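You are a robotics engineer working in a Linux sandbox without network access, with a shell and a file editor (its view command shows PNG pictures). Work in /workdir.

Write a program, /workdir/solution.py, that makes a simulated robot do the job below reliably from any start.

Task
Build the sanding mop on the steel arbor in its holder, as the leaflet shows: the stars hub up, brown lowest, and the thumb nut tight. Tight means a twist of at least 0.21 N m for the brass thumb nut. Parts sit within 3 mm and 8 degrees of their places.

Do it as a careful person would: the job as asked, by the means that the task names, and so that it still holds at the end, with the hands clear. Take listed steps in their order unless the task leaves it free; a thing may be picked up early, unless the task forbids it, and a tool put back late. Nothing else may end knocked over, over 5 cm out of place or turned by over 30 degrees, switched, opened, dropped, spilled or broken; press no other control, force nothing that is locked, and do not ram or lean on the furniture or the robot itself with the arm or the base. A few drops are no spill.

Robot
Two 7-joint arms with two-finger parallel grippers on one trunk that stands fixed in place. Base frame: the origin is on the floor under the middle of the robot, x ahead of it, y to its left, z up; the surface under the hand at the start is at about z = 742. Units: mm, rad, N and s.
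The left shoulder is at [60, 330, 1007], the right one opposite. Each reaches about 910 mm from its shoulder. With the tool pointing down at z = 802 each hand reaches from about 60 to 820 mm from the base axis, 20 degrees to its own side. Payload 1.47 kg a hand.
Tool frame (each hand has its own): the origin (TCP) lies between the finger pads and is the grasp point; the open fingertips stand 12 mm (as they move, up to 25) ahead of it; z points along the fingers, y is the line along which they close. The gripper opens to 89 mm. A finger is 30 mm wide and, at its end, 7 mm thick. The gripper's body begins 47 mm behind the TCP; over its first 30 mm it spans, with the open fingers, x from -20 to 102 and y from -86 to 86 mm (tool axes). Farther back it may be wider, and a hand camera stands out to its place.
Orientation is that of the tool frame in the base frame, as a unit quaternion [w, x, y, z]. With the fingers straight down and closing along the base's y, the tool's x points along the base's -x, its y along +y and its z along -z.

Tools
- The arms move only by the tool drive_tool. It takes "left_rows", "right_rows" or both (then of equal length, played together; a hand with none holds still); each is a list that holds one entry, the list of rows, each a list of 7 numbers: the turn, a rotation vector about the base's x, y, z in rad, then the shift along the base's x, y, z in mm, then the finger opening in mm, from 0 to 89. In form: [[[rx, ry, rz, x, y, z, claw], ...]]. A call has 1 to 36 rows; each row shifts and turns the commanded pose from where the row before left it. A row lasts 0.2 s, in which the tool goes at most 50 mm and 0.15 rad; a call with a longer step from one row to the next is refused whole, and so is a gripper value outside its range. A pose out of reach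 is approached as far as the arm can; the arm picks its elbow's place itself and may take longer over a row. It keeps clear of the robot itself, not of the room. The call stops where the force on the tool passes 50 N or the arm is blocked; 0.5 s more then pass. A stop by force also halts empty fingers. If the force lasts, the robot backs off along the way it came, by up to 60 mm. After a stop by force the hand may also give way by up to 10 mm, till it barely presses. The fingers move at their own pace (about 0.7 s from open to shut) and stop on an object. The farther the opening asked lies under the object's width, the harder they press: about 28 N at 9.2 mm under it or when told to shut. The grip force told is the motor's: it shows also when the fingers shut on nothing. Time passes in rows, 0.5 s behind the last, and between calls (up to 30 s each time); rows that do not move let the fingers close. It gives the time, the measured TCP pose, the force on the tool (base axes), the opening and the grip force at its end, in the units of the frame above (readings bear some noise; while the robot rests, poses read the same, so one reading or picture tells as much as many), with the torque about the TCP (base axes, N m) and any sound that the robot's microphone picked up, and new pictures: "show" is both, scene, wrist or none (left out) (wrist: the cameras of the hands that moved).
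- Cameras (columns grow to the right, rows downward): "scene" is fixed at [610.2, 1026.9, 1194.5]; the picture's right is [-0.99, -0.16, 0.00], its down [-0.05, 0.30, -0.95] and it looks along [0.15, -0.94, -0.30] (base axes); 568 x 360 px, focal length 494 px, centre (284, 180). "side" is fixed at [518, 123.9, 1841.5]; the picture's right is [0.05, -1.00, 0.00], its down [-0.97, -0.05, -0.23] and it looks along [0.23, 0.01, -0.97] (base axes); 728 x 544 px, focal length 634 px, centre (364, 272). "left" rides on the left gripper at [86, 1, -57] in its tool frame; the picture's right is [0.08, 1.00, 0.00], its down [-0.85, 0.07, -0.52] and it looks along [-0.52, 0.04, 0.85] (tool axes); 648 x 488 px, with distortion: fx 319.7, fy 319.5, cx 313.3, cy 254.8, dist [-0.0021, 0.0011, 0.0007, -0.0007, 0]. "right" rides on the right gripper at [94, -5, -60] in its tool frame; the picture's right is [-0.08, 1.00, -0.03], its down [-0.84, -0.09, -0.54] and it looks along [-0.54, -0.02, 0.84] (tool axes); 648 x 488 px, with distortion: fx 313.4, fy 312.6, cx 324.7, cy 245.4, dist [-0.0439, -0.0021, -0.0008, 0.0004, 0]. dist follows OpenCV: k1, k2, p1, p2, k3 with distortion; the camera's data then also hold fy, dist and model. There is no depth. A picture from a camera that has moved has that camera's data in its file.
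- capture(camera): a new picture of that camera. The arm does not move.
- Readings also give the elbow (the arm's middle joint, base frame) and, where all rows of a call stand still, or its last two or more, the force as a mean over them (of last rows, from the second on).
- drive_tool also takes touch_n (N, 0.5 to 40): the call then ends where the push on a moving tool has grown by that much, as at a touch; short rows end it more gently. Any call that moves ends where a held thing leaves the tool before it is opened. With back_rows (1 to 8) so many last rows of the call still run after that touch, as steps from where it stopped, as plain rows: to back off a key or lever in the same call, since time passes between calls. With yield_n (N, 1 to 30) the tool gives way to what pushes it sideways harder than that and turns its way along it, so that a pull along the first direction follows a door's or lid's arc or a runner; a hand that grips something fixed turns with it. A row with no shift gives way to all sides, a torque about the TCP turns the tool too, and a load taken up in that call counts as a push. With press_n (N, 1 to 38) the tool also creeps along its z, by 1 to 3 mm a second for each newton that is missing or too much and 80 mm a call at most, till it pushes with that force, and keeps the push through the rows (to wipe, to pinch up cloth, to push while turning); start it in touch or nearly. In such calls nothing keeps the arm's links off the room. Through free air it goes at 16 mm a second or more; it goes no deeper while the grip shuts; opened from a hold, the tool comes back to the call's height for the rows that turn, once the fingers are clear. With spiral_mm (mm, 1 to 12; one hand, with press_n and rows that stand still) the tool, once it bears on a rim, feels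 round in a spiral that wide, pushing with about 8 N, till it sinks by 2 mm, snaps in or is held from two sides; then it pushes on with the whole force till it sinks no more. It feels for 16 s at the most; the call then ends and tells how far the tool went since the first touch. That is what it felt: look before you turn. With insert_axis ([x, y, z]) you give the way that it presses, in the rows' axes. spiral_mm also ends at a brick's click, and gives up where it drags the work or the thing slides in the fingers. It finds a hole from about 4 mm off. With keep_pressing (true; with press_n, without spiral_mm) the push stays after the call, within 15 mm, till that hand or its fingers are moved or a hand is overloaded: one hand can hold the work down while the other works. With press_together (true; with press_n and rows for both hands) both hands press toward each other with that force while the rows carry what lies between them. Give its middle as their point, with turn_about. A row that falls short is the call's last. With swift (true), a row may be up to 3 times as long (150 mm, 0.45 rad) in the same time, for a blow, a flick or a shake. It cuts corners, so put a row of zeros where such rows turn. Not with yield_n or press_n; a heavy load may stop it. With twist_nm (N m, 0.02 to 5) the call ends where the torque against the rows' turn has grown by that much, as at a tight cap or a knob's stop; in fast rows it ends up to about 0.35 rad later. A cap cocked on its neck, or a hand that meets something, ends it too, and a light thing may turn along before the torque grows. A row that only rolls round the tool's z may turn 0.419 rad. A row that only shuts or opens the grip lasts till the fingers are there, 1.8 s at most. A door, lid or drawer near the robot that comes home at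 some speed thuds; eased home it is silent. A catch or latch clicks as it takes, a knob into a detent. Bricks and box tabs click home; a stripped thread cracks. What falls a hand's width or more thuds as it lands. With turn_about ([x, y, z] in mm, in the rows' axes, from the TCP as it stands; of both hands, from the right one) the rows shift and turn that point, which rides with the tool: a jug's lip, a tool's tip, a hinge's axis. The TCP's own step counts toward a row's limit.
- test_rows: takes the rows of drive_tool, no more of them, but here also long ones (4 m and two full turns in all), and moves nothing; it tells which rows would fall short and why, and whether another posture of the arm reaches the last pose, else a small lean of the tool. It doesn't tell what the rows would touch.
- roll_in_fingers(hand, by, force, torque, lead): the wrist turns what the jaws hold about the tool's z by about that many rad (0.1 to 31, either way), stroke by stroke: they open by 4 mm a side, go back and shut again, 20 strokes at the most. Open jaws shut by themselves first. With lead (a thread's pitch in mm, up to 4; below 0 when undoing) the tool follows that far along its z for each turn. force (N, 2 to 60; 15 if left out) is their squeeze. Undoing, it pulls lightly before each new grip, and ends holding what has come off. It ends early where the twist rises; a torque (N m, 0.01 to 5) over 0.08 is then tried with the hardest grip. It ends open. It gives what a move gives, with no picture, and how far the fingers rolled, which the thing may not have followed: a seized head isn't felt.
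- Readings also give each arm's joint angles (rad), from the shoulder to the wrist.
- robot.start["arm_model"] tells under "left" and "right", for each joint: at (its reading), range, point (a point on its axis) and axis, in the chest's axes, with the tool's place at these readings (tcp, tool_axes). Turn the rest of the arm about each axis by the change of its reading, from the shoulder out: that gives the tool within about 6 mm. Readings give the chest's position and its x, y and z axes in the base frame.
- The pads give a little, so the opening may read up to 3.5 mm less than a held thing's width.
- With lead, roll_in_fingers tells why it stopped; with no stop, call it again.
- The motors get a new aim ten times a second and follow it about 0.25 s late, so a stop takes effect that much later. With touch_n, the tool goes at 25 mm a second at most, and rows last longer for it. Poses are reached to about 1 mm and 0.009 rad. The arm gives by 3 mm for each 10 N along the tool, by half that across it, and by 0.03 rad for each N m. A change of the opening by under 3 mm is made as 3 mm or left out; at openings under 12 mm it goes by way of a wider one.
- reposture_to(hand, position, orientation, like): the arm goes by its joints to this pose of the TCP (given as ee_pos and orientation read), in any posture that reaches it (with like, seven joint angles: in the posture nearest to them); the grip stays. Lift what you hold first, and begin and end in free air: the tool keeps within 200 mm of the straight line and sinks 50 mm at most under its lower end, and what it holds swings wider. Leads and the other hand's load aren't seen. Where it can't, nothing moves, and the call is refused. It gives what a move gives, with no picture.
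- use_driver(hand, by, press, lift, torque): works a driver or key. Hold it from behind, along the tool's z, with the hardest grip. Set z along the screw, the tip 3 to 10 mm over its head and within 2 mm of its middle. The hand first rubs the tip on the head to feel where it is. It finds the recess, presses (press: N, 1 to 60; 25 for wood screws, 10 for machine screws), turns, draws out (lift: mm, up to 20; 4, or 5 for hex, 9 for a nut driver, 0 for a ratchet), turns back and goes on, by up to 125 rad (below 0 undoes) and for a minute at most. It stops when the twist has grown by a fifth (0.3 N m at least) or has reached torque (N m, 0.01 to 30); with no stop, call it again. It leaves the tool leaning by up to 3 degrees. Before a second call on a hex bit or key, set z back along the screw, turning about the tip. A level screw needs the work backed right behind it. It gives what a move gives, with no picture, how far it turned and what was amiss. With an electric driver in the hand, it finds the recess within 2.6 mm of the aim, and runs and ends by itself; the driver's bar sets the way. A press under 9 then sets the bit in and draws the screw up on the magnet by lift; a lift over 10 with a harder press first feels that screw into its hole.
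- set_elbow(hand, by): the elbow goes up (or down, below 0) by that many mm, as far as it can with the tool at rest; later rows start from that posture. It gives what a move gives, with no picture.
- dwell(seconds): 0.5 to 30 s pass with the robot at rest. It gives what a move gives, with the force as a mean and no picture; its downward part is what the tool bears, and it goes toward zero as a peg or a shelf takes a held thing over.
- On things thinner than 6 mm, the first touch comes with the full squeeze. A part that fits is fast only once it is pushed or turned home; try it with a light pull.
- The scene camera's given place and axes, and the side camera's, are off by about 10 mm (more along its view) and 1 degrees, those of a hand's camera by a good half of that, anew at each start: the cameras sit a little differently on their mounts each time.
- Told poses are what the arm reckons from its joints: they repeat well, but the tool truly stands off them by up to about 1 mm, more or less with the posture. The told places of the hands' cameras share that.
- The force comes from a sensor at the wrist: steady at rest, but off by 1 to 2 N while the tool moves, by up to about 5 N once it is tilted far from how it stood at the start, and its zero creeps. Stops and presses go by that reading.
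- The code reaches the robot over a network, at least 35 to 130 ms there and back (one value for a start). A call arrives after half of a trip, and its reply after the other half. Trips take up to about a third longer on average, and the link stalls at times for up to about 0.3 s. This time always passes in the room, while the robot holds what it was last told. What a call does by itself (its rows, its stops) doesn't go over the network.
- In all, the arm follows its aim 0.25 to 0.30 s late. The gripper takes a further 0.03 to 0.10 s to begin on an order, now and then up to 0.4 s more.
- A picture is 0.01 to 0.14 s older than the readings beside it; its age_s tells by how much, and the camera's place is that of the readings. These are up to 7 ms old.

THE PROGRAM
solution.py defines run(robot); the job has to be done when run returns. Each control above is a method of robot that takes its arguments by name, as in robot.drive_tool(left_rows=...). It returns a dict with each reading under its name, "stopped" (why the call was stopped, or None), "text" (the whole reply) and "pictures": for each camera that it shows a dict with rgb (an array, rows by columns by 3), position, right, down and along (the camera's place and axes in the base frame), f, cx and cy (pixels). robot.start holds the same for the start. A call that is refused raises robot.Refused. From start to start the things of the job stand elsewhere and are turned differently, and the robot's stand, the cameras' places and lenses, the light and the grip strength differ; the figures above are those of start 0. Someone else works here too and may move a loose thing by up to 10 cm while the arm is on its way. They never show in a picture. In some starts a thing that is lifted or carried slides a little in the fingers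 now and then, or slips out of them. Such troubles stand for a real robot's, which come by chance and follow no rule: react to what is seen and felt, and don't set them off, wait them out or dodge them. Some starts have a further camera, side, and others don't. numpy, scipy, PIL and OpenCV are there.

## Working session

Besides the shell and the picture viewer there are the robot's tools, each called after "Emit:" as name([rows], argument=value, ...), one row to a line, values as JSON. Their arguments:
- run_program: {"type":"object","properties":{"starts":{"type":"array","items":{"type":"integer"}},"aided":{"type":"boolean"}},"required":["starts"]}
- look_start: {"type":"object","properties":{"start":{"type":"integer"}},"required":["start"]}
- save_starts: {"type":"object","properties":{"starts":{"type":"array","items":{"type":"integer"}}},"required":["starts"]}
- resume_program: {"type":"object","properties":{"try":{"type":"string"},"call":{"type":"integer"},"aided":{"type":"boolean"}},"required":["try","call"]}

Start 0 reads:
time_s: 0.0
left_ee_pos: [414.9, 204.8, 1051.3]
left_orientation: [0.001, 0.002, 1.0, 0.001]
left_force: [0.0, 0.0, 0.0]
left_torque: [0.0, 0.0, 0.0]
left_width: 88.8
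left_gripper_force: 0.0
left_joint angles: [0.543, -0.356, -0.169, 2.15, -0.063, 1.342, -2.749]
left_elbow: [18.8, 365.0, 1299.8]
right_ee_pos: [381.3, -88.9, 1106.6]
right_orientation: [0.0, 0.001, 1.0, 0.001]
right_force: [0.0, 0.0, 0.0]
right_torque: [0.0, 0.0, 0.0]
right_width: 88.8
right_gripper_force: 0.2
right_joint angles: [0.749, -0.253, -0.089, 1.904, -0.023, 1.489, -2.475]
right_elbow: [47.0, -348.8, 1304.1]
chest position: [-0.1, -0.1, 1007.0]
chest axes: [[1.0, -0.0003, 0.0], [0.0003, 1.0, 0.0], [0.0, 0.0, 1.0]]
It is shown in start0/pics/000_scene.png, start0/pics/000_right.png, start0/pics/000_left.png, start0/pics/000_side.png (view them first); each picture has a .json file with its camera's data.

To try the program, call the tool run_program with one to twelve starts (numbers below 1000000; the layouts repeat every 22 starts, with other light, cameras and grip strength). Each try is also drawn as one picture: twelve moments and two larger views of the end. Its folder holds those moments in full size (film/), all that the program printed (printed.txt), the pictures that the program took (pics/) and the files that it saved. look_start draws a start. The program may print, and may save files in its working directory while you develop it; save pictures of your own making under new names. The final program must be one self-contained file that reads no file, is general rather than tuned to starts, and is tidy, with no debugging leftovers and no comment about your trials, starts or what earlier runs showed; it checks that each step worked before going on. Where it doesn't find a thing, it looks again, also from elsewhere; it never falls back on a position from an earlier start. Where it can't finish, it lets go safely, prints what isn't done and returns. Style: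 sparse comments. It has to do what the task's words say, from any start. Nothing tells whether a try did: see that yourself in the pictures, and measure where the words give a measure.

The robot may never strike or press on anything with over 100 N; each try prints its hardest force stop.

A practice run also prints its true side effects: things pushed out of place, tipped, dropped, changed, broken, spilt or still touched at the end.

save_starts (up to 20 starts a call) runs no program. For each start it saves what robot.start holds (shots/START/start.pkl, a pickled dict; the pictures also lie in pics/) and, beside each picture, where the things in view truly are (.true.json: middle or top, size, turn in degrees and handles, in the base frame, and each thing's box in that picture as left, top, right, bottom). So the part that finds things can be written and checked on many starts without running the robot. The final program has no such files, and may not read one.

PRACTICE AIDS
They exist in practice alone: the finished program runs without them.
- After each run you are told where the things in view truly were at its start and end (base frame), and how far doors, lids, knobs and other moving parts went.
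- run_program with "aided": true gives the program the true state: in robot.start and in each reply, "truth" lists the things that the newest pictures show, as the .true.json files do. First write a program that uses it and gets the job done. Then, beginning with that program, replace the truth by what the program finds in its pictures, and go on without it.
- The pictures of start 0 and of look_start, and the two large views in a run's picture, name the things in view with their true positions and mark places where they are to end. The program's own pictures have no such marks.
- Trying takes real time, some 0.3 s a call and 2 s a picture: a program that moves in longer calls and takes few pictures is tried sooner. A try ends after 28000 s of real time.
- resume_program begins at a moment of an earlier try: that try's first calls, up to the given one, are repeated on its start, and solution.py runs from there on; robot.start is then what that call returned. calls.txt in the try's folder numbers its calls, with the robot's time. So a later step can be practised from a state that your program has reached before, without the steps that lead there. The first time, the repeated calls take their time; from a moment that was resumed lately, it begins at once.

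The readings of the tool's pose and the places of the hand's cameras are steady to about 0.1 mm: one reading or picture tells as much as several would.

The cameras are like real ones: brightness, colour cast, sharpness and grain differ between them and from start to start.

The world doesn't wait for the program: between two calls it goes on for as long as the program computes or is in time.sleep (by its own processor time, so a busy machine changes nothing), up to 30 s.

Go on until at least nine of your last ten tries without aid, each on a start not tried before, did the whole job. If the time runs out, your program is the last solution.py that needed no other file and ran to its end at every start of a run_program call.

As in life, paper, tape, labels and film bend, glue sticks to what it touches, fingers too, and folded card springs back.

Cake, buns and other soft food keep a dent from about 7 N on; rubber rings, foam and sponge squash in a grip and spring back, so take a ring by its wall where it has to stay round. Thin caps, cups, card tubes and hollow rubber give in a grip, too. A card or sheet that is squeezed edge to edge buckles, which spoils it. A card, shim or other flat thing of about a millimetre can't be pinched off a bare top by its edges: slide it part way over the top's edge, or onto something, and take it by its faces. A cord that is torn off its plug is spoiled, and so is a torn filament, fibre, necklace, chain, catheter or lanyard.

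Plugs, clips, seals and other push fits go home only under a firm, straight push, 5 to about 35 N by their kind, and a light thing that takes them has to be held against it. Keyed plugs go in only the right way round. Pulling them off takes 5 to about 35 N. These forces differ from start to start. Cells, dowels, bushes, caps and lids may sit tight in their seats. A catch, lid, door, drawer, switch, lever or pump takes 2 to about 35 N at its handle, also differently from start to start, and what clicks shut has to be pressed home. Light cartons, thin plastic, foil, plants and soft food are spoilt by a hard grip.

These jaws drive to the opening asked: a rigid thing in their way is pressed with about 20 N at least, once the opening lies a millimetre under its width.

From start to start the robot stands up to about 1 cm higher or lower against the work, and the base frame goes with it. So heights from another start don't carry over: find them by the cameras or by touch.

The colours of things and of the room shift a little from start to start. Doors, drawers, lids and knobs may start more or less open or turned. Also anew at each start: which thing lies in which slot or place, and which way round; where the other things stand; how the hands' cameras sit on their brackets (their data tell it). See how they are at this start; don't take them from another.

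```bash
cd /workdir && ls -laR . | head -50 && cat start0/pics/*.json
```

```text
.:
total 16
drwxr-xr-x  4 agent agent 4096 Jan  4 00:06 .
drwxr-xr-x 22 root  root  4096 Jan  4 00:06 ..
drwxr-xr-x  2 agent agent 4096 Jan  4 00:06 pics
drwxr-xr-x  3 agent agent 4096 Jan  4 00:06 start0

./pics:
total 8
drwxr-xr-x 2 agent agent 4096 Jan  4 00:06 .
drwxr-xr-x 4 agent agent 4096 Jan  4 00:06 ..

./start0:
total 12
drwxr-xr-x 3 agent agent 4096 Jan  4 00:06 .
drwxr-xr-x 4 agent agent 4096 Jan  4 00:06 ..
drwxr-xr-x 2 agent agent 4096 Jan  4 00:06 pics

./start0/pics:
total 1728
drwxr-xr-x 2 agent agent   4096 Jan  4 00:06 .
drwxr-xr-x 3 agent agent   4096 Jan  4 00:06 ..
-rw-r--r-- 1 agent agent    274 Jan  1  1970 000_left.json
-rw-r--r-- 1 agent agent 457436 Jan  1  1970 000_left.png
-rw-r--r-- 1 agent agent    275 Jan  1  1970 000_right.json
-rw-r--r-- 1 agent agent 436991 Jan  1  1970 000_right.png
-rw-r--r-- 1 agent agent    198 Jan  1  1970 000_scene.json
-rw-r--r-- 1 agent agent 295785 Jan  1  1970 000_scene.png
-rw-r--r-- 1 agent agent    196 Jan  1  1970 000_side.json
-rw-r--r-- 1 agent agent 546373 Jan  1  1970 000_side.png
{"position": [329.0, 207.0, 1107.4], "right": [-0.0782, 0.997, -0.0002], "down": [0.8512, 0.0669, 0.5206], "along": [0.519, 0.0406, -0.8538], "f": 319.7, "cx": 313.3, "cy": 254.8, "fy": 319.5, "dist": [-0.0021, 0.0011, 0.0007, -0.0007, 0], "model": "radial", "age_s": 0.041}{"position": [286.4, -93.7, 1166.3], "right": [0.0826, 0.996, 0.0336], "down": [0.8382, -0.0878, 0.5382], "along": [0.539, -0.0163, -0.8421], "f": 313.4, "cx": 324.7, "cy": 245.4, "fy": 312.6, "dist": [-0.0439, -0.0021, -0.0008, 0.0004, 0], "model": "radial", "age_s": 0.018}{"position": [610.2, 1026.9, 1194.5], "right": [-0.9868, -0.1621, 0.0], "down": [-0.0494, 0.3008, -0.9524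], "along": [0.1544, -0.9398, -0.3049], "f": 494.5, "cx": 284.0, "cy": 180.0, "age_s": 0.079}{"position": [518.0, 123.9, 1841.5], "right": [0.0544, -0.9985, 0.0], "down": [-0.9706, -0.0529, -0.2347], "along": [0.2344, 0.0128, -0.9721], "f": 633.9, "cx": 364.0, "cy": 272.0, "age_s": 0.074}
```

View /workdir/start0/pics/000_scene.png

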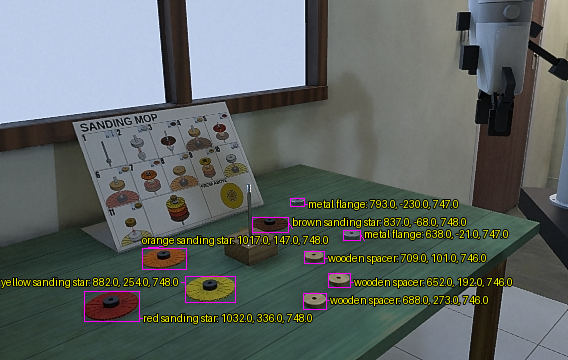

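View /workdir/start0/pics/000_right.png

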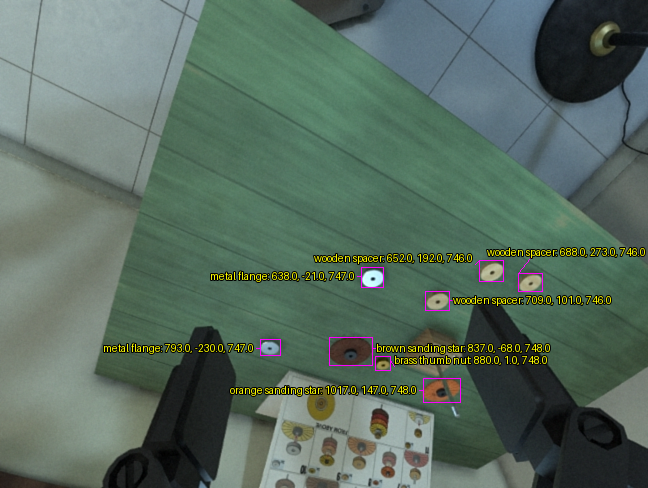

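View /workdir/start0/pics/000_left.png

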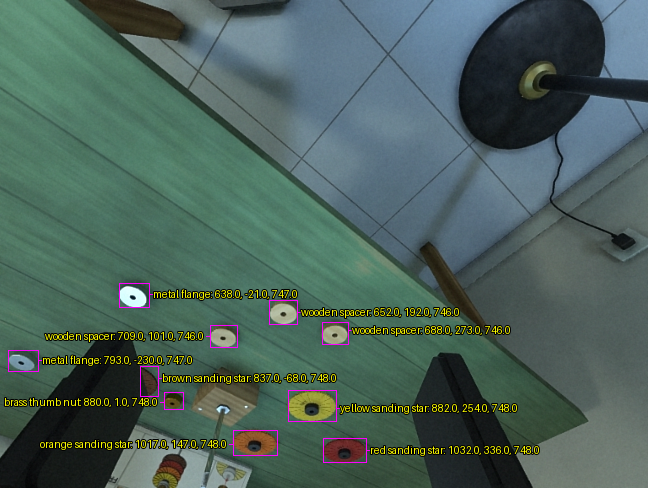

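View /workdir/start0/pics/000_side.png

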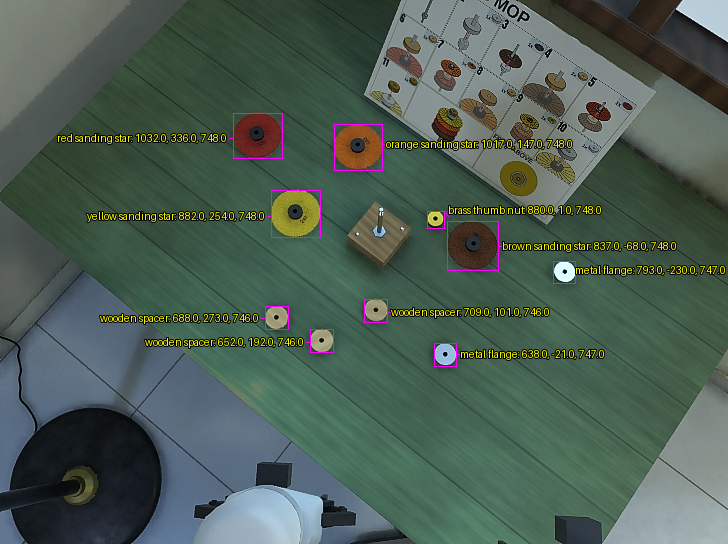

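Emit:
save_starts(starts=[0,1,2,3,4,5,6,7,8,9,10,11,12,13,14,15,16,17,18,19])

```text
shots/0: start.pkl, pics/000_scene.true.json, pics/000_right.true.json, pics/000_left.true.json, pics/000_side.true.json
shots/1: start.pkl, pics/000_scene.true.json, pics/000_right.true.json, pics/000_left.true.json, pics/000_side.true.json
shots/2: start.pkl, pics/000_scene.true.json, pics/000_right.true.json, pics/000_left.true.json, pics/000_side.true.json
shots/3: start.pkl, pics/000_scene.true.json, pics/000_right.true.json, pics/000_left.true.json, pics/000_side.true.json
shots/4: start.pkl, pics/000_scene.true.json, pics/000_right.true.json, pics/000_left.true.json, pics/000_side.true.json
shots/5: start.pkl, pics/000_scene.true.json, pics/000_right.true.json, pics/000_left.true.json, pics/000_side.true.json
shots/6: start.pkl, pics/000_scene.true.json, pics/000_right.true.json, pics/000_left.true.json, pics/000_side.true.json
shots/7: start.pkl, pics/000_scene.true.json, pics/000_right.true.json, pics/000_left.true.json, pics/000_side.true.json
shots/8: start.pkl, pics/000_scene.true.json, pics/000_right.true.json, pics/000_left.true.json, pics/000_side.true.json
shots/9: start.pkl, pics/000_scene.true.json, pics/000_right.true.json, pics/000_left.true.json, pics/000_side.true.json
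shots/10: start.pkl, pics/000_scene.true.json, pics/000_right.true.json, pics/000_left.true.json, pics/000_side.true.json
shots/11: start.pkl, pics/000_scene.true.json, pics/000_right.true.json, pics/000_left.true.json, pics/000_side.true.json
shots/12: start.pkl, pics/000_scene.true.json, pics/000_right.true.json, pics/000_left.true.json, pics/000_side.true.json
shots/13: start.pkl, pics/000_scene.true.json, pics/000_right.true.json, pics/000_left.true.json, pics/000_side.true.json
shots/14: start.pkl, pics/000_scene.true.json, pics/000_right.true.json, pics/000_left.true.json, pics/000_side.true.json
shots/15: start.pkl, pics/000_scene.true.json, pics/000_right.true.json, pics/000_left.true.json, pics/000_side.true.json
shots/16: start.pkl, pics/000_scene.true.json, pics/000_right.true.json, pics/000_left.true.json, pics/000_side.true.json
shots/17: start.pkl, pics/000_scene.true.json, pics/000_right.true.json, pics/000_left.true.json, pics/000_side.true.json
shots/18: start.pkl, pics/000_scene.true.json, pics/000_right.true.json, pics/000_left.true.json, pics/000_side.true.json
shots/19: start.pkl, pics/000_scene.true.json, pics/000_right.true.json, pics/000_left.true.json, pics/000_side.true.json
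```

```bash
cd /workdir && ls; ls shots/0 shots/0/pics; cat shots/0/pics/*side.true.json; nproc; free -g; python3 -c "import cv2,scipy,numpy;print(cv2.__version__,scipy.__version__,numpy.__version__)"; pip list 2>/dev/null
```

```text
pics
shots
start0
shots/0:
pics
start.pkl

shots/0/pics:
000_left.json
000_left.png
000_left.true.json
000_right.json
000_right.png
000_right.true.json
000_scene.json
000_scene.png
000_scene.true.json
000_side.json
000_side.png
000_side.true.json
{"time_s": 0.0, "things": [{"name": "metal flange", "centre": [638.0, -21.0, 747.0], "size": [38.0, 38.0, 10.0], "yaw": 179.0, "tilt": 0, "foot_top_z": [742.0, 752.0], "box": [434, 343, 456, 366]}, {"name": "brown sanding star", "centre": [837.0, -68.0, 748.0], "size": [90.0, 90.0, 13.0], "yaw": 74.0, "tilt": 0, "foot_top_z": [742.0, 755.0], "box": [447, 221, 498, 270]}, {"name": "wooden spacer", "centre": [709.0, 101.0, 746.0], "size": [40.0, 40.0, 9.0], "yaw": 84.0, "tilt": 0, "foot_top_z": [742.0, 751.0], "box": [364, 299, 387, 322]}, {"name": "red sanding star", "centre": [1032.0, 336.0, 748.0], "size": [90.0, 90.0, 13.0], "yaw": -60.0, "tilt": 0, "foot_top_z": [742.0, 755.0], "box": [233, 113, 282, 158]}, {"name": "wooden spacer", "centre": [652.0, 192.0, 746.0], "size": [40.0, 40.0, 9.0], "yaw": -54.0, "tilt": 0, "foot_top_z": [742.0, 751.0], "box": [310, 329, 333, 352]}, {"name": "orange sanding star", "centre": [1017.0, 147.0, 748.0], "size": [90.0, 90.0, 13.0], "yaw": 35.0, "tilt": 0, "foot_top_z": [742.0, 755.0], "box": [334, 124, 382, 170]}, {"name": "wooden spacer", "centre": [688.0, 273.0, 746.0], "size": [40.0, 40.0, 9.0], "yaw": -125.0, "tilt": 0, "foot_top_z": [742.0, 751.0], "box": [265, 306, 288, 329]}, {"name": "yellow sanding star", "centre": [882.0, 254.0, 748.0], "size": [90.0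, 90.0, 13.0], "yaw": -37.0, "tilt": 0, "foot_top_z": [742.0, 755.0], "box": [271, 190, 320, 237]}, {"name": "metal flange", "centre": [793.0, -230.0, 747.0], "size": [38.0, 38.0, 10.0], "yaw": -6.0, "tilt": 0, "foot_top_z": [742.0, 752.0], "box": [553, 261, 575, 283]}, {"name": "brass thumb nut", "centre": [880.0, 1.0, 748.0], "size": [30.0, 30.0, 12.0], "yaw": -52.0, "tilt": 0, "foot_top_z": [742.0, 754.0], "box": [427, 211, 444, 228]}]}2
               total        used        free      shared  buff/cache   available
Mem:               3           0           3           0           0           3
Swap:              0           0           0
4.12.0 1.16.1 2.3.5
```

```bash
cd /workdir; cat > /tmp/a.py <<'E'
import pickle,json,glob,numpy as np
s=pickle.load(open('shots/0/start.pkl','rb'))
for k,v in s.items():
    if k=='pictures':
        for c,p in v.items(): print(c,{a:(b.shape if hasattr(b,'shape') and b.ndim>1 else b) for a,b in p.items()})
    else: print(k,':',v)
for i in range(20):
    th={}
    for f in glob.glob(f'shots/{i}/pics/*.true.json'):
        for t in json.load(open(f))['things']:
            th[(t['name'],tuple(t['centre']))]=t
    s=pickle.load(open(f'shots/{i}/start.pkl','rb'))
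    print(i,list(s['pictures']),s['left_ee_pos'],s['right_ee_pos'])
    for k in sorted(th): print('   ',k,th[k]['size'],th[k]['tilt'],th[k]['foot_top_z'])
E
python3 /tmp/a.py
```

```text
stopped : None
text : time_s: 0.0
left_ee_pos: [414.9, 204.8, 1051.3]
left_orientation: [0.001, 0.002, 1.0, 0.001]
left_force: [0.0, 0.0, 0.0]
left_torque: [0.0, 0.0, 0.0]
left_width: 88.8
left_gripper_force: 0.0
left_joint angles: [0.543, -0.356, -0.169, 2.15, -0.063, 1.342, -2.749]
left_elbow: [18.8, 365.0, 1299.8]
right_ee_pos: [381.3, -88.9, 1106.6]
right_orientation: [0.0, 0.001, 1.0, 0.001]
right_force: [0.0, 0.0, 0.0]
right_torque: [0.0, 0.0, 0.0]
right_width: 88.8
right_gripper_force: 0.2
right_joint angles: [0.749, -0.253, -0.089, 1.904, -0.023, 1.489, -2.475]
right_elbow: [47.0, -348.8, 1304.1]
chest position: [-0.1, -0.1, 1007.0]
chest axes: [[1.0, -0.0003, 0.0], [0.0003, 1.0, 0.0], [0.0, 0.0, 1.0]]
time_s : 0.0
left_ee_pos : [414.9, 204.8, 1051.3]
left_orientation : [0.001, 0.002, 1.0, 0.001]
left_force : [0.0, 0.0, 0.0]
left_torque : [0.0, 0.0, 0.0]
left_width : 88.8
left_gripper_force : 0.0
left_joint angles : [0.543, -0.356, -0.169, 2.15, -0.063, 1.342, -2.749]
left_elbow : [18.8, 365.0, 1299.8]
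right_ee_pos : [381.3, -88.9, 1106.6]
right_orientation : [0.0, 0.001, 1.0, 0.001]
right_force : [0.0, 0.0, 0.0]
right_torque : [0.0, 0.0, 0.0]
right_width : 88.8
right_gripper_force : 0.2
right_joint angles : [0.749, -0.253, -0.089, 1.904, -0.023, 1.489, -2.475]
right_elbow : [47.0, -348.8, 1304.1]
chest position : [-0.1, -0.1, 1007.0]
chest axes : [[1.0, -0.0003, 0.0], [0.0003, 1.0, 0.0], [0.0, 0.0, 1.0]]
scene {'position': array([ 610.2, 1026.9, 1194.5]), 'right': array([-0.9868, -0.1621,  0.    ]), 'down': array([-0.0494,  0.3008, -0.9524]), 'along': array([ 0.1544, -0.9398, -0.3049]), 'f': 494.5, 'cx': 284.0, 'cy': 180.0, 'age_s': 0.079, 'rgb': (360, 568, 3)}
right {'position': array([ 286.4,  -93.7, 1166.3]), 'right': array([0.0826, 0.996 , 0.0336]), 'down': array([ 0.8382, -0.0878,  0.5382]), 'along': array([ 0.539 , -0.0163, -0.8421]), 'f': 313.4, 'cx': 324.7, 'cy': 245.4, 'fy': 312.6, 'dist': array([-0.0439, -0.0021, -0.0008,  0.0004,  0.    ]), 'model': 'radial', 'age_s': 0.018, 'rgb': (488, 648, 3)}
left {'position': array([ 329. ,  207. , 1107.4]), 'right': array([-7.82e-02,  9.97e-01, -2.00e-04]), 'down': array([0.8512, 0.0669, 0.5206]), 'along': array([ 0.519 ,  0.0406, -0.8538]), 'f': 319.7, 'cx': 313.3, 'cy': 254.8, 'fy': 319.5, 'dist': array([-0.0021,  0.0011,  0.0007, -0.0007,  0.    ]), 'model': 'radial', 'age_s': 0.041, 'rgb': (488, 648, 3)}
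side {'position': array([ 518. ,  123.9, 1841.5]), 'right': array([ 0.0544, -0.9985,  0.    ]), 'down': array([-0.9706, -0.0529, -0.2347]), 'along': array([ 0.2344,  0.0128, -0.9721]), 'f': 633.9, 'cx': 364.0, 'cy': 272.0, 'age_s': 0.074, 'rgb': (544, 728, 3)}
arm_model : {'left': {'at': [0.5421, -0.35657, -0.17, 2.15007, -0.06248, 1.34251, -2.74837], 'range': [[-3.05433, 3.05433], [-2.02458, 2.05949], [-3.05433, 3.05433], [-0.05236, 3.15905], [-3.05433, 3.05433], [-1.65806, 3.10669], [-3.05433, 3.05433]], 'point': [[60.0, 330.0, 0.0], [60.0, 330.0, 0.0], [-27.6, 382.8, 274.6], [18.5, 365.4, 292.6], [344.2, 234.2, 290.9], [344.2, 234.2, 290.9], [414.5, 204.9, 194.0]], 'axis': [[0.0, 0.0, -1.0], [0.5159, 0.8566, 0.0], [0.299, -0.1801, -0.9371], [0.3727, 0.9261, -0.059], [-0.8988, 0.3761, 0.2251], [0.3864, 0.9223, 0.0018], [-0.0017, -0.0012, 1.0]], 'slides': [False, False, False, False, False, False, False], 'tcp': [414.8, 205.1, 44.2], 'tool_axes': [[-1.0, 0.0035, -0.0017], [0.0035, 1.0, 0.0012], [0.0017, 0.0012, -1.0]]}, 'right': {'at': [0.74875, -0.25237, -0.08884, 1.90346, -0.02182, 1.48859, -2.4754], 'range': [[-3.05433, 3.05433], [-2.02458, 2.05949], [-3.05433, 3.05433], [-0.05236, 3.15905], [-3.05433, 3.05433], [-1.65806, 3.10669], [-3.05433, 3.05433]], 'point': [[60.0, -330.0, 0.0], [60.0, -330.0, 0.0], [6.4, -379.8, 283.7], [46.7, -348.7, 296.8], [321.4, -135.7, 346.2], [321.4, -135.7, 346.2], [381.3, -88.8, 249.3]], 'axis': [[0.0, 0.0, 1.0], [-0.6807, 0.7326, 0.0], [-0.1829, -0.17, 0.9683], [-0.6151, 0.7882, 0.0222], [0.7847, 0.6146, -0.0811], [-0.6166, 0.7873, 0.0003], [0.0006, 0.0009, -1.0]], 'slides': [False, False, False, False, False, False, False], 'tcp': [381.4, -88.6, 99.5], 'tool_axes': [[-1.0, 0.0017, -0.0006], [0.0017, 1.0, 0.0009], [0.0006, 0.0009, -1.0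]]}}
0 ['scene', 'right', 'left', 'side'] [414.9, 204.8, 1051.3] [381.3, -88.9, 1106.6]
    ('brass thumb nut', (880.0, 1.0, 748.0)) [30.0, 30.0, 12.0] 0 [742.0, 754.0]
    ('brown sanding star', (837.0, -68.0, 748.0)) [90.0, 90.0, 13.0] 0 [742.0, 755.0]
    ('metal flange', (638.0, -21.0, 747.0)) [38.0, 38.0, 10.0] 0 [742.0, 752.0]
    ('metal flange', (793.0, -230.0, 747.0)) [38.0, 38.0, 10.0] 0 [742.0, 752.0]
    ('orange sanding star', (1017.0, 147.0, 748.0)) [90.0, 90.0, 13.0] 0 [742.0, 755.0]
    ('red sanding star', (1032.0, 336.0, 748.0)) [90.0, 90.0, 13.0] 0 [742.0, 755.0]
    ('wooden spacer', (652.0, 192.0, 746.0)) [40.0, 40.0, 9.0] 0 [742.0, 751.0]
    ('wooden spacer', (688.0, 273.0, 746.0)) [40.0, 40.0, 9.0] 0 [742.0, 751.0]
    ('wooden spacer', (709.0, 101.0, 746.0)) [40.0, 40.0, 9.0] 0 [742.0, 751.0]
    ('yellow sanding star', (882.0, 254.0, 748.0)) [90.0, 90.0, 13.0] 0 [742.0, 755.0]
1 ['scene', 'right', 'left', 'side'] [453.3, 284.5, 1091.9] [383.9, -76.8, 1091.2]
    ('brass thumb nut', (544.0, 351.0, 752.0)) [30.0, 30.0, 12.0] 0 [746.0, 758.0]
    ('brown sanding star', (814.0, 578.0, 753.0)) [90.0, 90.0, 13.0] 0 [746.0, 759.0]
    ('metal flange', (533.0, 106.0, 751.0)) [38.0, 38.0, 10.0] 0 [746.0, 756.0]
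    ('metal flange', (711.0, 119.0, 751.0)) [38.0, 38.0, 10.0] 0 [746.0, 756.0]
    ('orange sanding star', (758.0, 353.0, 753.0)) [90.0, 90.0, 13.0] 0 [746.0, 759.0]
    ('red sanding star', (510.0, 263.0, 753.0)) [90.0, 90.0, 13.0] 0 [746.0, 759.0]
    ('steel arbor', (677.0, 251.0, 827.0)) [19.0, 22.0, 152.0] 0 [751.0, 903.0]
    ('wooden spacer', (674.0, -12.0, 751.0)) [40.0, 40.0, 9.0] 0 [746.0, 755.0]
    ('wooden spacer', (674.0, 444.0, 751.0)) [40.0, 40.0, 9.0] 0 [746.0, 755.0]
    ('wooden spacer', (692.0, 47.0, 751.0)) [40.0, 40.0, 9.0] 0 [746.0, 755.0]
    ('yellow sanding star', (612.0, 563.0, 753.0)) [90.0, 90.0, 13.0] 0 [746.0, 759.0]
2 ['scene', 'right', 'left', 'side'] [411.9, 490.9, 1059.6] [386.5, 60.3, 1130.6]
    ('brass thumb nut', (572.0, 405.0, 748.0)) [30.0, 30.0, 12.0] 0 [742.0, 754.0]
    ('brown sanding star', (380.0, 569.0, 748.0)) [90.0, 90.0, 13.0] 0 [742.0, 755.0]
    ('metal flange', (456.0, 453.0, 747.0)) [38.0, 38.0, 10.0] 0 [742.0, 752.0]
    ('metal flange', (671.0, 259.0, 747.0)) [38.0, 38.0, 10.0] 0 [742.0, 752.0]
    ('orange sanding star', (425.0, 249.0, 748.0)) [90.0, 90.0, 13.0] 0 [742.0, 755.0]
    ('red sanding star', (676.0, 526.0, 748.0)) [90.0, 90.0, 13.0] 0 [742.0, 755.0]
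    ('steel arbor', (560.0, 307.0, 823.0)) [19.0, 22.0, 152.0] 0 [747.0, 899.0]
    ('wooden spacer', (449.0, 138.0, 746.0)) [40.0, 40.0, 9.0] 0 [742.0, 751.0]
    ('wooden spacer', (582.0, 546.0, 746.0)) [40.0, 40.0, 9.0] 0 [742.0, 751.0]
    ('wooden spacer', (688.0, 406.0, 746.0)) [40.0, 40.0, 9.0] 0 [742.0, 751.0]
    ('yellow sanding star', (532.0, 109.0, 748.0)) [90.0, 90.0, 13.0] 0 [742.0, 755.0]
3 ['scene', 'right', 'left', 'side'] [355.1, 533.7, 1111.9] [385.3, 68.3, 1084.2]
    ('brass thumb nut', (472.0, 213.0, 749.0)) [30.0, 30.0, 12.0] 0 [743.0, 755.0]
    ('brown sanding star', (500.0, 525.0, 750.0)) [90.0, 90.0, 13.0] 0 [743.0, 756.0]
    ('metal flange', (425.0, 431.0, 748.0)) [38.0, 38.0, 10.0] 0 [743.0, 753.0]
    ('metal flange', (564.0, 27.0, 748.0)) [38.0, 38.0, 10.0] 0 [743.0, 753.0]
    ('orange sanding star', (447.0, 87.0, 750.0)) [90.0, 90.0, 13.0] 0 [743.0, 756.0]
    ('red sanding star', (661.0, 623.0, 750.0)) [90.0, 90.0, 13.0] 0 [743.0, 756.0]
    ('steel arbor', (578.0, 280.0, 824.0)) [19.0, 22.0, 152.0] 0 [748.0, 900.0]
    ('wooden spacer', (419.0, 319.0, 748.0)) [40.0, 40.0, 9.0] 0 [743.0, 752.0]
    ('wooden spacer', (616.0, 469.0, 748.0)) [40.0, 40.0, 9.0] 0 [743.0, 752.0]
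    ('wooden spacer', (649.0, 387.0, 748.0)) [40.0, 40.0, 9.0] 0 [743.0, 752.0]
    ('yellow sanding star', (627.0, 138.0, 750.0)) [90.0, 90.0, 13.0] 0 [743.0, 756.0]
4 ['scene', 'right', 'left', 'side'] [409.5, 216.0, 1066.2] [376.7, -107.7, 1079.9]
    ('brass thumb nut', (660.0, -44.0, 738.0)) [30.0, 30.0, 12.0] 0 [732.0, 744.0]
    ('brown sanding star', (482.0, 317.0, 738.0)) [90.0, 90.0, 13.0] 0 [732.0, 745.0]
    ('metal flange', (497.0, 172.0, 737.0)) [38.0, 38.0, 10.0] 0 [732.0, 742.0]
    ('metal flange', (560.0, 179.0, 737.0)) [38.0, 38.0, 10.0] 0 [732.0, 742.0]
    ('orange sanding star', (671.0, 289.0, 738.0)) [90.0, 90.0, 13.0] 0 [732.0, 745.0]
    ('red sanding star', (374.0, 25.0, 738.0)) [90.0, 90.0, 13.0] 0 [732.0, 745.0]
    ('steel arbor', (584.0, 79.0, 813.0)) [19.0, 22.0, 152.0] 0 [737.0, 889.0]
    ('wooden spacer', (526.0, -50.0, 736.0)) [40.0, 40.0, 9.0] 0 [732.0, 741.0]
    ('wooden spacer', (647.0, 146.0, 736.0)) [40.0, 40.0, 9.0] 0 [732.0, 741.0]
    ('wooden spacer', (699.0, 75.0, 736.0)) [40.0, 40.0, 9.0] 0 [732.0, 741.0]
    ('yellow sanding star', (572.0, -196.0, 738.0)) [90.0, 90.0, 13.0] 0 [732.0, 745.0]
5 ['scene', 'right', 'left', 'side'] [398.8, 382.2, 1080.6] [389.2, 45.1, 1064.5]
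    ('brass thumb nut', (720.0, 312.0, 743.0)) [30.0, 30.0, 12.0] 0 [737.0, 749.0]
    ('brown sanding star', (691.0, 28.0, 743.0)) [90.0, 90.0, 13.0] 0 [737.0, 750.0]
    ('metal flange', (457.0, 261.0, 742.0)) [38.0, 38.0, 10.0] 0 [737.0, 747.0]
    ('metal flange', (672.0, 433.0, 742.0)) [38.0, 38.0, 10.0] 0 [737.0, 747.0]
    ('orange sanding star', (701.0, 534.0, 743.0)) [90.0, 90.0, 13.0] 0 [737.0, 750.0]
    ('red sanding star', (569.0, -48.0, 743.0)) [90.0, 90.0, 13.0] 0 [737.0, 750.0]
    ('steel arbor', (575.0, 260.0, 818.0)) [19.0, 22.0, 152.0] 0 [742.0, 894.0]
    ('wooden spacer', (316.0, 158.0, 741.0)) [40.0, 40.0, 9.0] 0 [737.0, 746.0]
    ('wooden spacer', (473.0, 181.0, 741.0)) [40.0, 40.0, 9.0] 0 [737.0, 746.0]
    ('wooden spacer', (585.0, 163.0, 741.0)) [40.0, 40.0, 9.0] 0 [737.0, 746.0]
    ('yellow sanding star', (446.0, 387.0, 743.0)) [90.0, 90.0, 13.0] 0 [737.0, 750.0]
6 ['scene', 'right', 'left', 'side'] [423.4, 481.1, 1045.0] [462.9, 12.2, 1086.5]
    ('brass thumb nut', (564.0, 322.0, 737.0)) [30.0, 30.0, 12.0] 0 [731.0, 743.0]
    ('brown sanding star', (640.0, 568.0, 738.0)) [90.0, 90.0, 13.0] 0 [731.0, 744.0]
    ('metal flange', (507.0, 262.0, 736.0)) [38.0, 38.0, 10.0] 0 [731.0, 741.0]
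    ('metal flange', (688.0, 438.0, 736.0)) [38.0, 38.0, 10.0] 0 [731.0, 741.0]
    ('orange sanding star', (543.0, 691.0, 738.0)) [90.0, 90.0, 13.0] 0 [731.0, 744.0]
    ('red sanding star', (702.0, 240.0, 738.0)) [90.0, 90.0, 13.0] 0 [731.0, 744.0]
    ('steel arbor', (578.0, 412.0, 812.0)) [19.0, 22.0, 152.0] 0 [736.0, 888.0]
    ('wooden spacer', (372.0, 463.0, 736.0)) [40.0, 40.0, 9.0] 0 [731.0, 740.0]
    ('wooden spacer', (439.0, 461.0, 736.0)) [40.0, 40.0, 9.0] 0 [731.0, 740.0]
    ('wooden spacer', (523.0, 517.0, 736.0)) [40.0, 40.0, 9.0] 0 [731.0, 740.0]
    ('yellow sanding star', (348.0, 206.0, 738.0)) [90.0, 90.0, 13.0] 0 [731.0, 744.0]
7 ['scene', 'right', 'left', 'side'] [404.9, 223.9, 1099.8] [372.5, -123.1, 1075.9]
    ('brass thumb nut', (670.0, 190.0, 737.0)) [30.0, 30.0, 12.0] 0 [731.0, 743.0]
    ('brown sanding star', (533.0, 323.0, 738.0)) [90.0, 90.0, 13.0] 0 [731.0, 744.0]
    ('metal flange', (492.0, 185.0, 736.0)) [38.0, 38.0, 10.0] 0 [731.0, 741.0]
    ('metal flange', (666.0, 13.0, 736.0)) [38.0, 38.0, 10.0] 0 [731.0, 741.0]
    ('orange sanding star', (684.0, -114.0, 738.0)) [90.0, 90.0, 13.0] 0 [731.0, 744.0]
    ('red sanding star', (508.0, -77.0, 738.0)) [90.0, 90.0, 13.0] 0 [731.0, 744.0]
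    ('steel arbor', (559.0, 81.0, 812.0)) [19.0, 22.0, 152.0] 0 [736.0, 888.0]
    ('wooden spacer', (582.0, -18.0, 736.0)) [40.0, 40.0, 9.0] 0 [731.0, 740.0]
    ('wooden spacer', (605.0, 215.0, 736.0)) [40.0, 40.0, 9.0] 0 [731.0, 740.0]
    ('wooden spacer', (630.0, -212.0, 736.0)) [40.0, 40.0, 9.0] 0 [731.0, 740.0]
    ('yellow sanding star', (716.0, 400.0, 738.0)) [90.0, 90.0, 13.0] 0 [731.0, 744.0]
8 ['scene', 'right', 'left', 'side'] [392.6, 486.2, 1113.7] [391.5, 3.5, 1142.1]
    ('brass thumb nut', (359.0, 301.0, 749.0)) [30.0, 30.0, 12.0] 0 [743.0, 755.0]
    ('brown sanding star', (734.0, 547.0, 749.0)) [90.0, 90.0, 13.0] 0 [743.0, 756.0]
    ('metal flange', (429.0, 151.0, 748.0)) [38.0, 38.0, 10.0] 0 [743.0, 753.0]
    ('metal flange', (453.0, 442.0, 748.0)) [38.0, 38.0, 10.0] 0 [743.0, 753.0]
    ('orange sanding star', (669.0, 87.0, 749.0)) [90.0, 90.0, 13.0] 0 [743.0, 756.0]
    ('red sanding star', (353.0, 179.0, 749.0)) [90.0, 90.0, 13.0] 0 [743.0, 756.0]
    ('steel arbor', (580.0, 294.0, 824.0)) [19.0, 22.0, 152.0] 0 [748.0, 900.0]
    ('wooden spacer', (647.0, 254.0, 747.0)) [40.0, 40.0, 9.0] 0 [743.0, 752.0]
    ('wooden spacer', (694.0, 311.0, 747.0)) [40.0, 40.0, 9.0] 0 [743.0, 752.0]
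    ('wooden spacer', (697.0, 387.0, 747.0)) [40.0, 40.0, 9.0] 0 [743.0, 752.0]
    ('yellow sanding star', (541.0, 146.0, 749.0)) [90.0, 90.0, 13.0] 0 [743.0, 756.0]
9 ['scene', 'right', 'left', 'side'] [429.2, 475.4, 1061.2] [447.7, -430.5, 1151.0]
    ('brass thumb nut', (587.0, 214.0, 755.0)) [30.0, 30.0, 12.0] 0 [749.0, 761.0]
    ('brown sanding star', (452.0, 154.0, 755.0)) [90.0, 90.0, 13.0] 0 [749.0, 762.0]
    ('metal flange', (591.0, 427.0, 754.0)) [38.0, 38.0, 10.0] 0 [749.0, 759.0]
    ('metal flange', (773.0, 390.0, 754.0)) [38.0, 38.0, 10.0] 0 [749.0, 759.0]
    ('orange sanding star', (742.0, 140.0, 755.0)) [90.0, 90.0, 13.0] 0 [749.0, 762.0]
    ('red sanding star', (789.0, 480.0, 755.0)) [90.0, 90.0, 13.0] 0 [749.0, 762.0]
    ('steel arbor', (630.0, 316.0, 830.0)) [19.0, 22.0, 152.0] 0 [754.0, 906.0]
    ('wooden spacer', (498.0, 536.0, 753.0)) [40.0, 40.0, 9.0] 0 [749.0, 758.0]
    ('wooden spacer', (606.0, 129.0, 753.0)) [40.0, 40.0, 9.0] 0 [749.0, 758.0]
    ('wooden spacer', (701.0, 256.0, 753.0)) [40.0, 40.0, 9.0] 0 [749.0, 758.0]
    ('yellow sanding star', (592.0, 607.0, 755.0)) [90.0, 90.0, 13.0] 0 [749.0, 762.0]
10 ['scene', 'right', 'left', 'side'] [351.1, 172.6, 1099.6] [435.4, -156.5, 1068.8]
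    ('brass thumb nut', (453.0, -56.0, 750.0)) [30.0, 30.0, 12.0] 0 [744.0, 756.0]
    ('brown sanding star', (648.0, 388.0, 750.0)) [90.0, 90.0, 13.0] 0 [744.0, 757.0]
    ('metal flange', (600.0, 154.0, 749.0)) [38.0, 38.0, 10.0] 0 [744.0, 754.0]
    ('metal flange', (676.0, 128.0, 749.0)) [38.0, 38.0, 10.0] 0 [744.0, 754.0]
    ('orange sanding star', (559.0, -130.0, 750.0)) [90.0, 90.0, 13.0] 0 [744.0, 757.0]
    ('red sanding star', (405.0, 320.0, 750.0)) [90.0, 90.0, 13.0] 0 [744.0, 757.0]
    ('steel arbor', (568.0, 84.0, 825.0)) [19.0, 22.0, 152.0] 0 [749.0, 901.0]
    ('wooden spacer', (371.0, 19.0, 748.0)) [40.0, 40.0, 9.0] 0 [744.0, 753.0]
    ('wooden spacer', (424.0, 95.0, 748.0)) [40.0, 40.0, 9.0] 0 [744.0, 753.0]
    ('wooden spacer', (711.0, -75.0, 748.0)) [40.0, 40.0, 9.0] 0 [744.0, 753.0]
    ('yellow sanding star', (689.0, 23.0, 750.0)) [90.0, 90.0, 13.0] 0 [744.0, 757.0]
11 ['scene', 'right', 'left', 'side'] [332.9, 206.6, 1146.1] [440.5, -142.1, 1057.5]
    ('brass thumb nut', (670.0, -94.0, 745.0)) [30.0, 30.0, 12.0] 0 [739.0, 751.0]
    ('brown sanding star', (659.0, -231.0, 745.0)) [90.0, 90.0, 13.0] 0 [739.0, 752.0]
    ('metal flange', (656.0, 164.0, 744.0)) [38.0, 38.0, 10.0] 0 [739.0, 749.0]
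    ('metal flange', (709.0, 151.0, 744.0)) [38.0, 38.0, 10.0] 0 [739.0, 749.0]
    ('orange sanding star', (400.0, 258.0, 745.0)) [90.0, 90.0, 13.0] 0 [739.0, 752.0]
    ('red sanding star', (691.0, 260.0, 745.0)) [90.0, 90.0, 13.0] 0 [739.0, 752.0]
    ('steel arbor', (582.0, 46.0, 820.0)) [19.0, 22.0, 152.0] 0 [744.0, 896.0]
    ('wooden spacer', (477.0, 92.0, 743.0)) [40.0, 40.0, 9.0] 0 [739.0, 748.0]
    ('wooden spacer', (559.0, 191.0, 743.0)) [40.0, 40.0, 9.0] 0 [739.0, 748.0]
    ('wooden spacer', (678.0, -28.0, 743.0)) [40.0, 40.0, 9.0] 0 [739.0, 748.0]
    ('yellow sanding star', (550.0, -93.0, 745.0)) [90.0, 90.0, 13.0] 0 [739.0, 752.0]
12 ['scene', 'right', 'left', 'side'] [386.3, 412.7, 1126.7] [389.7, 38.9, 1101.6]
    ('brass thumb nut', (592.0, 216.0, 740.0)) [30.0, 30.0, 12.0] 0 [734.0, 746.0]
    ('brown sanding star', (660.0, 562.0, 740.0)) [90.0, 90.0, 13.0] 0 [734.0, 747.0]
    ('metal flange', (458.0, 355.0, 739.0)) [38.0, 38.0, 10.0] 0 [734.0, 744.0]
    ('metal flange', (707.0, 450.0, 739.0)) [38.0, 38.0, 10.0] 0 [734.0, 744.0]
    ('orange sanding star', (768.0, 665.0, 740.0)) [90.0, 90.0, 13.0] 0 [734.0, 747.0]
    ('red sanding star', (698.0, 82.0, 740.0)) [90.0, 90.0, 13.0] 0 [734.0, 747.0]
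    ('steel arbor', (658.0, 365.0, 815.0)) [19.0, 22.0, 152.0] 0 [739.0, 891.0]
    ('wooden spacer', (523.0, 480.0, 738.0)) [40.0, 40.0, 9.0] 0 [734.0, 743.0]
    ('wooden spacer', (590.0, 353.0, 738.0)) [40.0, 40.0, 9.0] 0 [734.0, 743.0]
    ('wooden spacer', (711.0, 258.0, 738.0)) [40.0, 40.0, 9.0] 0 [734.0, 743.0]
    ('yellow sanding star', (397.0, 263.0, 740.0)) [90.0, 90.0, 13.0] 0 [734.0, 747.0]
13 ['scene', 'right', 'left', 'side'] [364.7, 548.7, 1127.1] [461.9, 8.2, 1079.7]
    ('brass thumb nut', (664.0, 198.0, 752.0)) [30.0, 30.0, 12.0] 0 [746.0, 758.0]
    ('brown sanding star', (688.0, 524.0, 753.0)) [90.0, 90.0, 13.0] 0 [746.0, 759.0]
    ('metal flange', (462.0, 218.0, 751.0)) [38.0, 38.0, 10.0] 0 [746.0, 756.0]
    ('metal flange', (516.0, 365.0, 751.0)) [38.0, 38.0, 10.0] 0 [746.0, 756.0]
    ('orange sanding star', (594.0, 102.0, 753.0)) [90.0, 90.0, 13.0] 0 [746.0, 759.0]
    ('red sanding star', (556.0, 516.0, 753.0)) [90.0, 90.0, 13.0] 0 [746.0, 759.0]
    ('steel arbor', (572.0, 299.0, 827.0)) [19.0, 22.0, 152.0] 0 [751.0, 903.0]
    ('wooden spacer', (386.0, 275.0, 751.0)) [40.0, 40.0, 9.0] 0 [746.0, 755.0]
    ('wooden spacer', (665.0, 340.0, 751.0)) [40.0, 40.0, 9.0] 0 [746.0, 755.0]
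    ('wooden spacer', (723.0, 395.0, 751.0)) [40.0, 40.0, 9.0] 0 [746.0, 755.0]
    ('yellow sanding star', (441.0, 104.0, 753.0)) [90.0, 90.0, 13.0] 0 [746.0, 759.0]
14 ['scene', 'right', 'left', 'side'] [359.8, 493.5, 1147.5] [389.0, 45.0, 1085.5]
    ('brass thumb nut', (491.0, 264.0, 745.0)) [30.0, 30.0, 12.0] 0 [739.0, 751.0]
    ('brown sanding star', (594.0, 145.0, 746.0)) [90.0, 90.0, 13.0] 0 [739.0, 752.0]
    ('metal flange', (486.0, 494.0, 744.0)) [38.0, 38.0, 10.0] 0 [739.0, 749.0]
    ('metal flange', (609.0, 508.0, 744.0)) [38.0, 38.0, 10.0] 0 [739.0, 749.0]
    ('orange sanding star', (497.0, 357.0, 746.0)) [90.0, 90.0, 13.0] 0 [739.0, 752.0]
    ('red sanding star', (802.0, 657.0, 746.0)) [90.0, 90.0, 13.0] 0 [739.0, 752.0]
    ('steel arbor', (637.0, 410.0, 820.0)) [19.0, 22.0, 152.0] 0 [744.0, 896.0]
    ('wooden spacer', (502.0, 581.0, 744.0)) [40.0, 40.0, 9.0] 0 [739.0, 748.0]
    ('wooden spacer', (665.0, 241.0, 744.0)) [40.0, 40.0, 9.0] 0 [739.0, 748.0]
    ('wooden spacer', (740.0, 466.0, 744.0)) [40.0, 40.0, 9.0] 0 [739.0, 748.0]
    ('yellow sanding star', (539.0, 672.0, 746.0)) [90.0, 90.0, 13.0] 0 [739.0, 752.0]
15 ['scene', 'right', 'left', 'side'] [394.1, 430.4, 1110.8] [391.0, 23.5, 1130.0]
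    ('brass thumb nut', (683.0, 449.0, 748.0)) [30.0, 30.0, 12.0] 0 [742.0, 754.0]
    ('brown sanding star', (480.0, 240.0, 748.0)) [90.0, 90.0, 13.0] 0 [742.0, 755.0]
    ('metal flange', (392.0, 469.0, 747.0)) [38.0, 38.0, 10.0] 0 [742.0, 752.0]
    ('metal flange', (549.0, 623.0, 747.0)) [38.0, 38.0, 10.0] 0 [742.0, 752.0]
    ('orange sanding star', (387.0, 592.0, 748.0)) [90.0, 90.0, 13.0] 0 [742.0, 755.0]
    ('red sanding star', (691.0, 209.0, 748.0)) [90.0, 90.0, 13.0] 0 [742.0, 755.0]
    ('steel arbor', (557.0, 443.0, 823.0)) [19.0, 22.0, 152.0] 0 [747.0, 899.0]
    ('wooden spacer', (492.0, 592.0, 746.0)) [40.0, 40.0, 9.0] 0 [742.0, 751.0]
    ('wooden spacer', (570.0, 305.0, 746.0)) [40.0, 40.0, 9.0] 0 [742.0, 751.0]
    ('wooden spacer', (572.0, 516.0, 746.0)) [40.0, 40.0, 9.0] 0 [742.0, 751.0]
    ('yellow sanding star', (605.0, 764.0, 748.0)) [90.0, 90.0, 13.0] 0 [742.0, 755.0]
16 ['scene', 'right', 'left', 'side'] [400.8, 426.8, 1056.1] [390.5, 28.7, 1126.6]
    ('brass thumb nut', (421.0, 254.0, 744.0)) [30.0, 30.0, 12.0] 0 [738.0, 750.0]
    ('brown sanding star', (507.0, 59.0, 745.0)) [90.0, 90.0, 13.0] 0 [738.0, 751.0]
    ('metal flange', (488.0, 243.0, 743.0)) [38.0, 38.0, 10.0] 0 [738.0, 748.0]
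    ('metal flange', (573.0, 462.0, 743.0)) [38.0, 38.0, 10.0] 0 [738.0, 748.0]
    ('orange sanding star', (645.0, 598.0, 745.0)) [90.0, 90.0, 13.0] 0 [738.0, 751.0]
    ('red sanding star', (716.0, 199.0, 745.0)) [90.0, 90.0, 13.0] 0 [738.0, 751.0]
    ('steel arbor', (578.0, 327.0, 819.0)) [19.0, 22.0, 152.0] 0 [743.0, 895.0]
    ('wooden spacer', (424.0, 380.0, 743.0)) [40.0, 40.0, 9.0] 0 [738.0, 747.0]
    ('wooden spacer', (679.0, 335.0, 743.0)) [40.0, 40.0, 9.0] 0 [738.0, 747.0]
    ('wooden spacer', (701.0, 432.0, 743.0)) [40.0, 40.0, 9.0] 0 [738.0, 747.0]
    ('yellow sanding star', (472.0, 507.0, 745.0)) [90.0, 90.0, 13.0] 0 [738.0, 751.0]
17 ['scene', 'right', 'left', 'side'] [382.3, 426.2, 1075.3] [391.5, 7.3, 1138.7]
    ('brass thumb nut', (473.0, 474.0, 752.0)) [30.0, 30.0, 12.0] 0 [746.0, 758.0]
    ('brown sanding star', (603.0, 178.0, 753.0)) [90.0, 90.0, 13.0] 0 [746.0, 759.0]
    ('metal flange', (490.0, 175.0, 751.0)) [38.0, 38.0, 10.0] 0 [746.0, 756.0]
    ('metal flange', (671.0, 353.0, 751.0)) [38.0, 38.0, 10.0] 0 [746.0, 756.0]
    ('orange sanding star', (399.0, 370.0, 753.0)) [90.0, 90.0, 13.0] 0 [746.0, 759.0]
    ('red sanding star', (617.0, 547.0, 753.0)) [90.0, 90.0, 13.0] 0 [746.0, 759.0]
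    ('steel arbor', (581.0, 391.0, 827.0)) [19.0, 22.0, 152.0] 0 [751.0, 903.0]
    ('wooden spacer', (478.0, 604.0, 751.0)) [40.0, 40.0, 9.0] 0 [746.0, 755.0]
    ('wooden spacer', (683.0, 445.0, 751.0)) [40.0, 40.0, 9.0] 0 [746.0, 755.0]
    ('wooden spacer', (704.0, 59.0, 751.0)) [40.0, 40.0, 9.0] 0 [746.0, 755.0]
    ('yellow sanding star', (717.0, 226.0, 753.0)) [90.0, 90.0, 13.0] 0 [746.0, 759.0]
18 ['scene', 'right', 'left', 'side'] [378.1, 267.1, 1067.4] [451.0, -103.5, 1053.5]
    ('brass thumb nut', (562.0, 170.0, 744.0)) [30.0, 30.0, 12.0] 0 [738.0, 750.0]
    ('brown sanding star', (401.0, -34.0, 744.0)) [90.0, 90.0, 13.0] 0 [738.0, 751.0]
    ('metal flange', (515.0, 254.0, 743.0)) [38.0, 38.0, 10.0] 0 [738.0, 748.0]
    ('metal flange', (625.0, -10.0, 743.0)) [38.0, 38.0, 10.0] 0 [738.0, 748.0]
    ('orange sanding star', (615.0, -195.0, 744.0)) [90.0, 90.0, 13.0] 0 [738.0, 751.0]
    ('red sanding star', (680.0, 360.0, 744.0)) [90.0, 90.0, 13.0] 0 [738.0, 751.0]
    ('steel arbor', (586.0, 83.0, 819.0)) [19.0, 22.0, 152.0] 0 [743.0, 895.0]
    ('wooden spacer', (515.0, -30.0, 742.0)) [40.0, 40.0, 9.0] 0 [738.0, 747.0]
    ('wooden spacer', (679.0, 91.0, 742.0)) [40.0, 40.0, 9.0] 0 [738.0, 747.0]
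    ('wooden spacer', (712.0, 224.0, 742.0)) [40.0, 40.0, 9.0] 0 [738.0, 747.0]
    ('yellow sanding star', (421.0, 356.0, 744.0)) [90.0, 90.0, 13.0] 0 [738.0, 751.0]
19 ['scene', 'right', 'left', 'side'] [481.6, 459.3, 1094.6] [387.7, -54.9, 1053.2]
    ('brass thumb nut', (701.0, 138.0, 737.0)) [30.0, 30.0, 12.0] 0 [731.0, 743.0]
    ('brown sanding star', (536.0, -1.0, 737.0)) [90.0, 90.0, 13.0] 0 [731.0, 744.0]
    ('metal flange', (650.0, 102.0, 736.0)) [38.0, 38.0, 10.0] 0 [731.0, 741.0]
    ('metal flange', (835.0, 110.0, 736.0)) [38.0, 38.0, 10.0] 0 [731.0, 741.0]
    ('orange sanding star', (814.0, 366.0, 737.0)) [90.0, 90.0, 13.0] 0 [731.0, 744.0]
    ('red sanding star', (806.0, -86.0, 737.0)) [90.0, 90.0, 13.0] 0 [731.0, 744.0]
    ('steel arbor', (735.0, 248.0, 812.0)) [19.0, 22.0, 152.0] 0 [736.0, 888.0]
    ('wooden spacer', (582.0, 267.0, 735.0)) [40.0, 40.0, 9.0] 0 [731.0, 740.0]
    ('wooden spacer', (668.0, 386.0, 735.0)) [40.0, 40.0, 9.0] 0 [731.0, 740.0]
    ('wooden spacer', (852.0, 274.0, 735.0)) [40.0, 40.0, 9.0] 0 [731.0, 740.0]
    ('yellow sanding star', (760.0, 492.0, 737.0)) [90.0, 90.0, 13.0] 0 [731.0, 744.0]
```

Emit:
save_starts(starts=[20,21,22,23,24,25,26,27,28,29,30,31,32,33,34,35,36,37,38,39])

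```text
shots/20: start.pkl, pics/000_scene.true.json, pics/000_right.true.json, pics/000_left.true.json, pics/000_side.true.json
shots/21: start.pkl, pics/000_scene.true.json, pics/000_right.true.json, pics/000_left.true.json, pics/000_side.true.json
shots/22: start.pkl, pics/000_scene.true.json, pics/000_right.true.json, pics/000_left.true.json, pics/000_side.true.json
shots/23: start.pkl, pics/000_scene.true.json, pics/000_right.true.json, pics/000_left.true.json, pics/000_side.true.json
shots/24: start.pkl, pics/000_scene.true.json, pics/000_right.true.json, pics/000_left.true.json, pics/000_side.true.json
shots/25: start.pkl, pics/000_scene.true.json, pics/000_right.true.json, pics/000_left.true.json, pics/000_side.true.json
shots/26: start.pkl, pics/000_scene.true.json, pics/000_right.true.json, pics/000_left.true.json, pics/000_side.true.json
shots/27: start.pkl, pics/000_scene.true.json, pics/000_right.true.json, pics/000_left.true.json, pics/000_side.true.json
shots/28: start.pkl, pics/000_scene.true.json, pics/000_right.true.json, pics/000_left.true.json, pics/000_side.true.json
shots/29: start.pkl, pics/000_scene.true.json, pics/000_right.true.json, pics/000_left.true.json, pics/000_side.true.json
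shots/30: start.pkl, pics/000_scene.true.json, pics/000_right.true.json, pics/000_left.true.json, pics/000_side.true.json
shots/31: start.pkl, pics/000_scene.true.json, pics/000_right.true.json, pics/000_left.true.json, pics/000_side.true.json
shots/32: start.pkl, pics/000_scene.true.json, pics/000_right.true.json, pics/000_left.true.json, pics/000_side.true.json
shots/33: start.pkl, pics/000_scene.true.json, pics/000_right.true.json, pics/000_left.true.json, pics/000_side.true.json
shots/34: start.pkl, pics/000_scene.true.json, pics/000_right.true.json, pics/000_left.true.json, pics/000_side.true.json
shots/35: start.pkl, pics/000_scene.true.json, pics/000_right.true.json, pics/000_left.true.json, pics/000_side.true.json
shots/36: start.pkl, pics/000_scene.true.json, pics/000_right.true.json, pics/000_left.true.json, pics/000_side.true.json
shots/37: start.pkl, pics/000_scene.true.json, pics/000_right.true.json, pics/000_left.true.json, pics/000_side.true.json
shots/38: start.pkl, pics/000_scene.true.json, pics/000_right.true.json, pics/000_left.true.json, pics/000_side.true.json
shots/39: start.pkl, pics/000_scene.true.json, pics/000_right.true.json, pics/000_left.true.json, pics/000_side.true.json
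```

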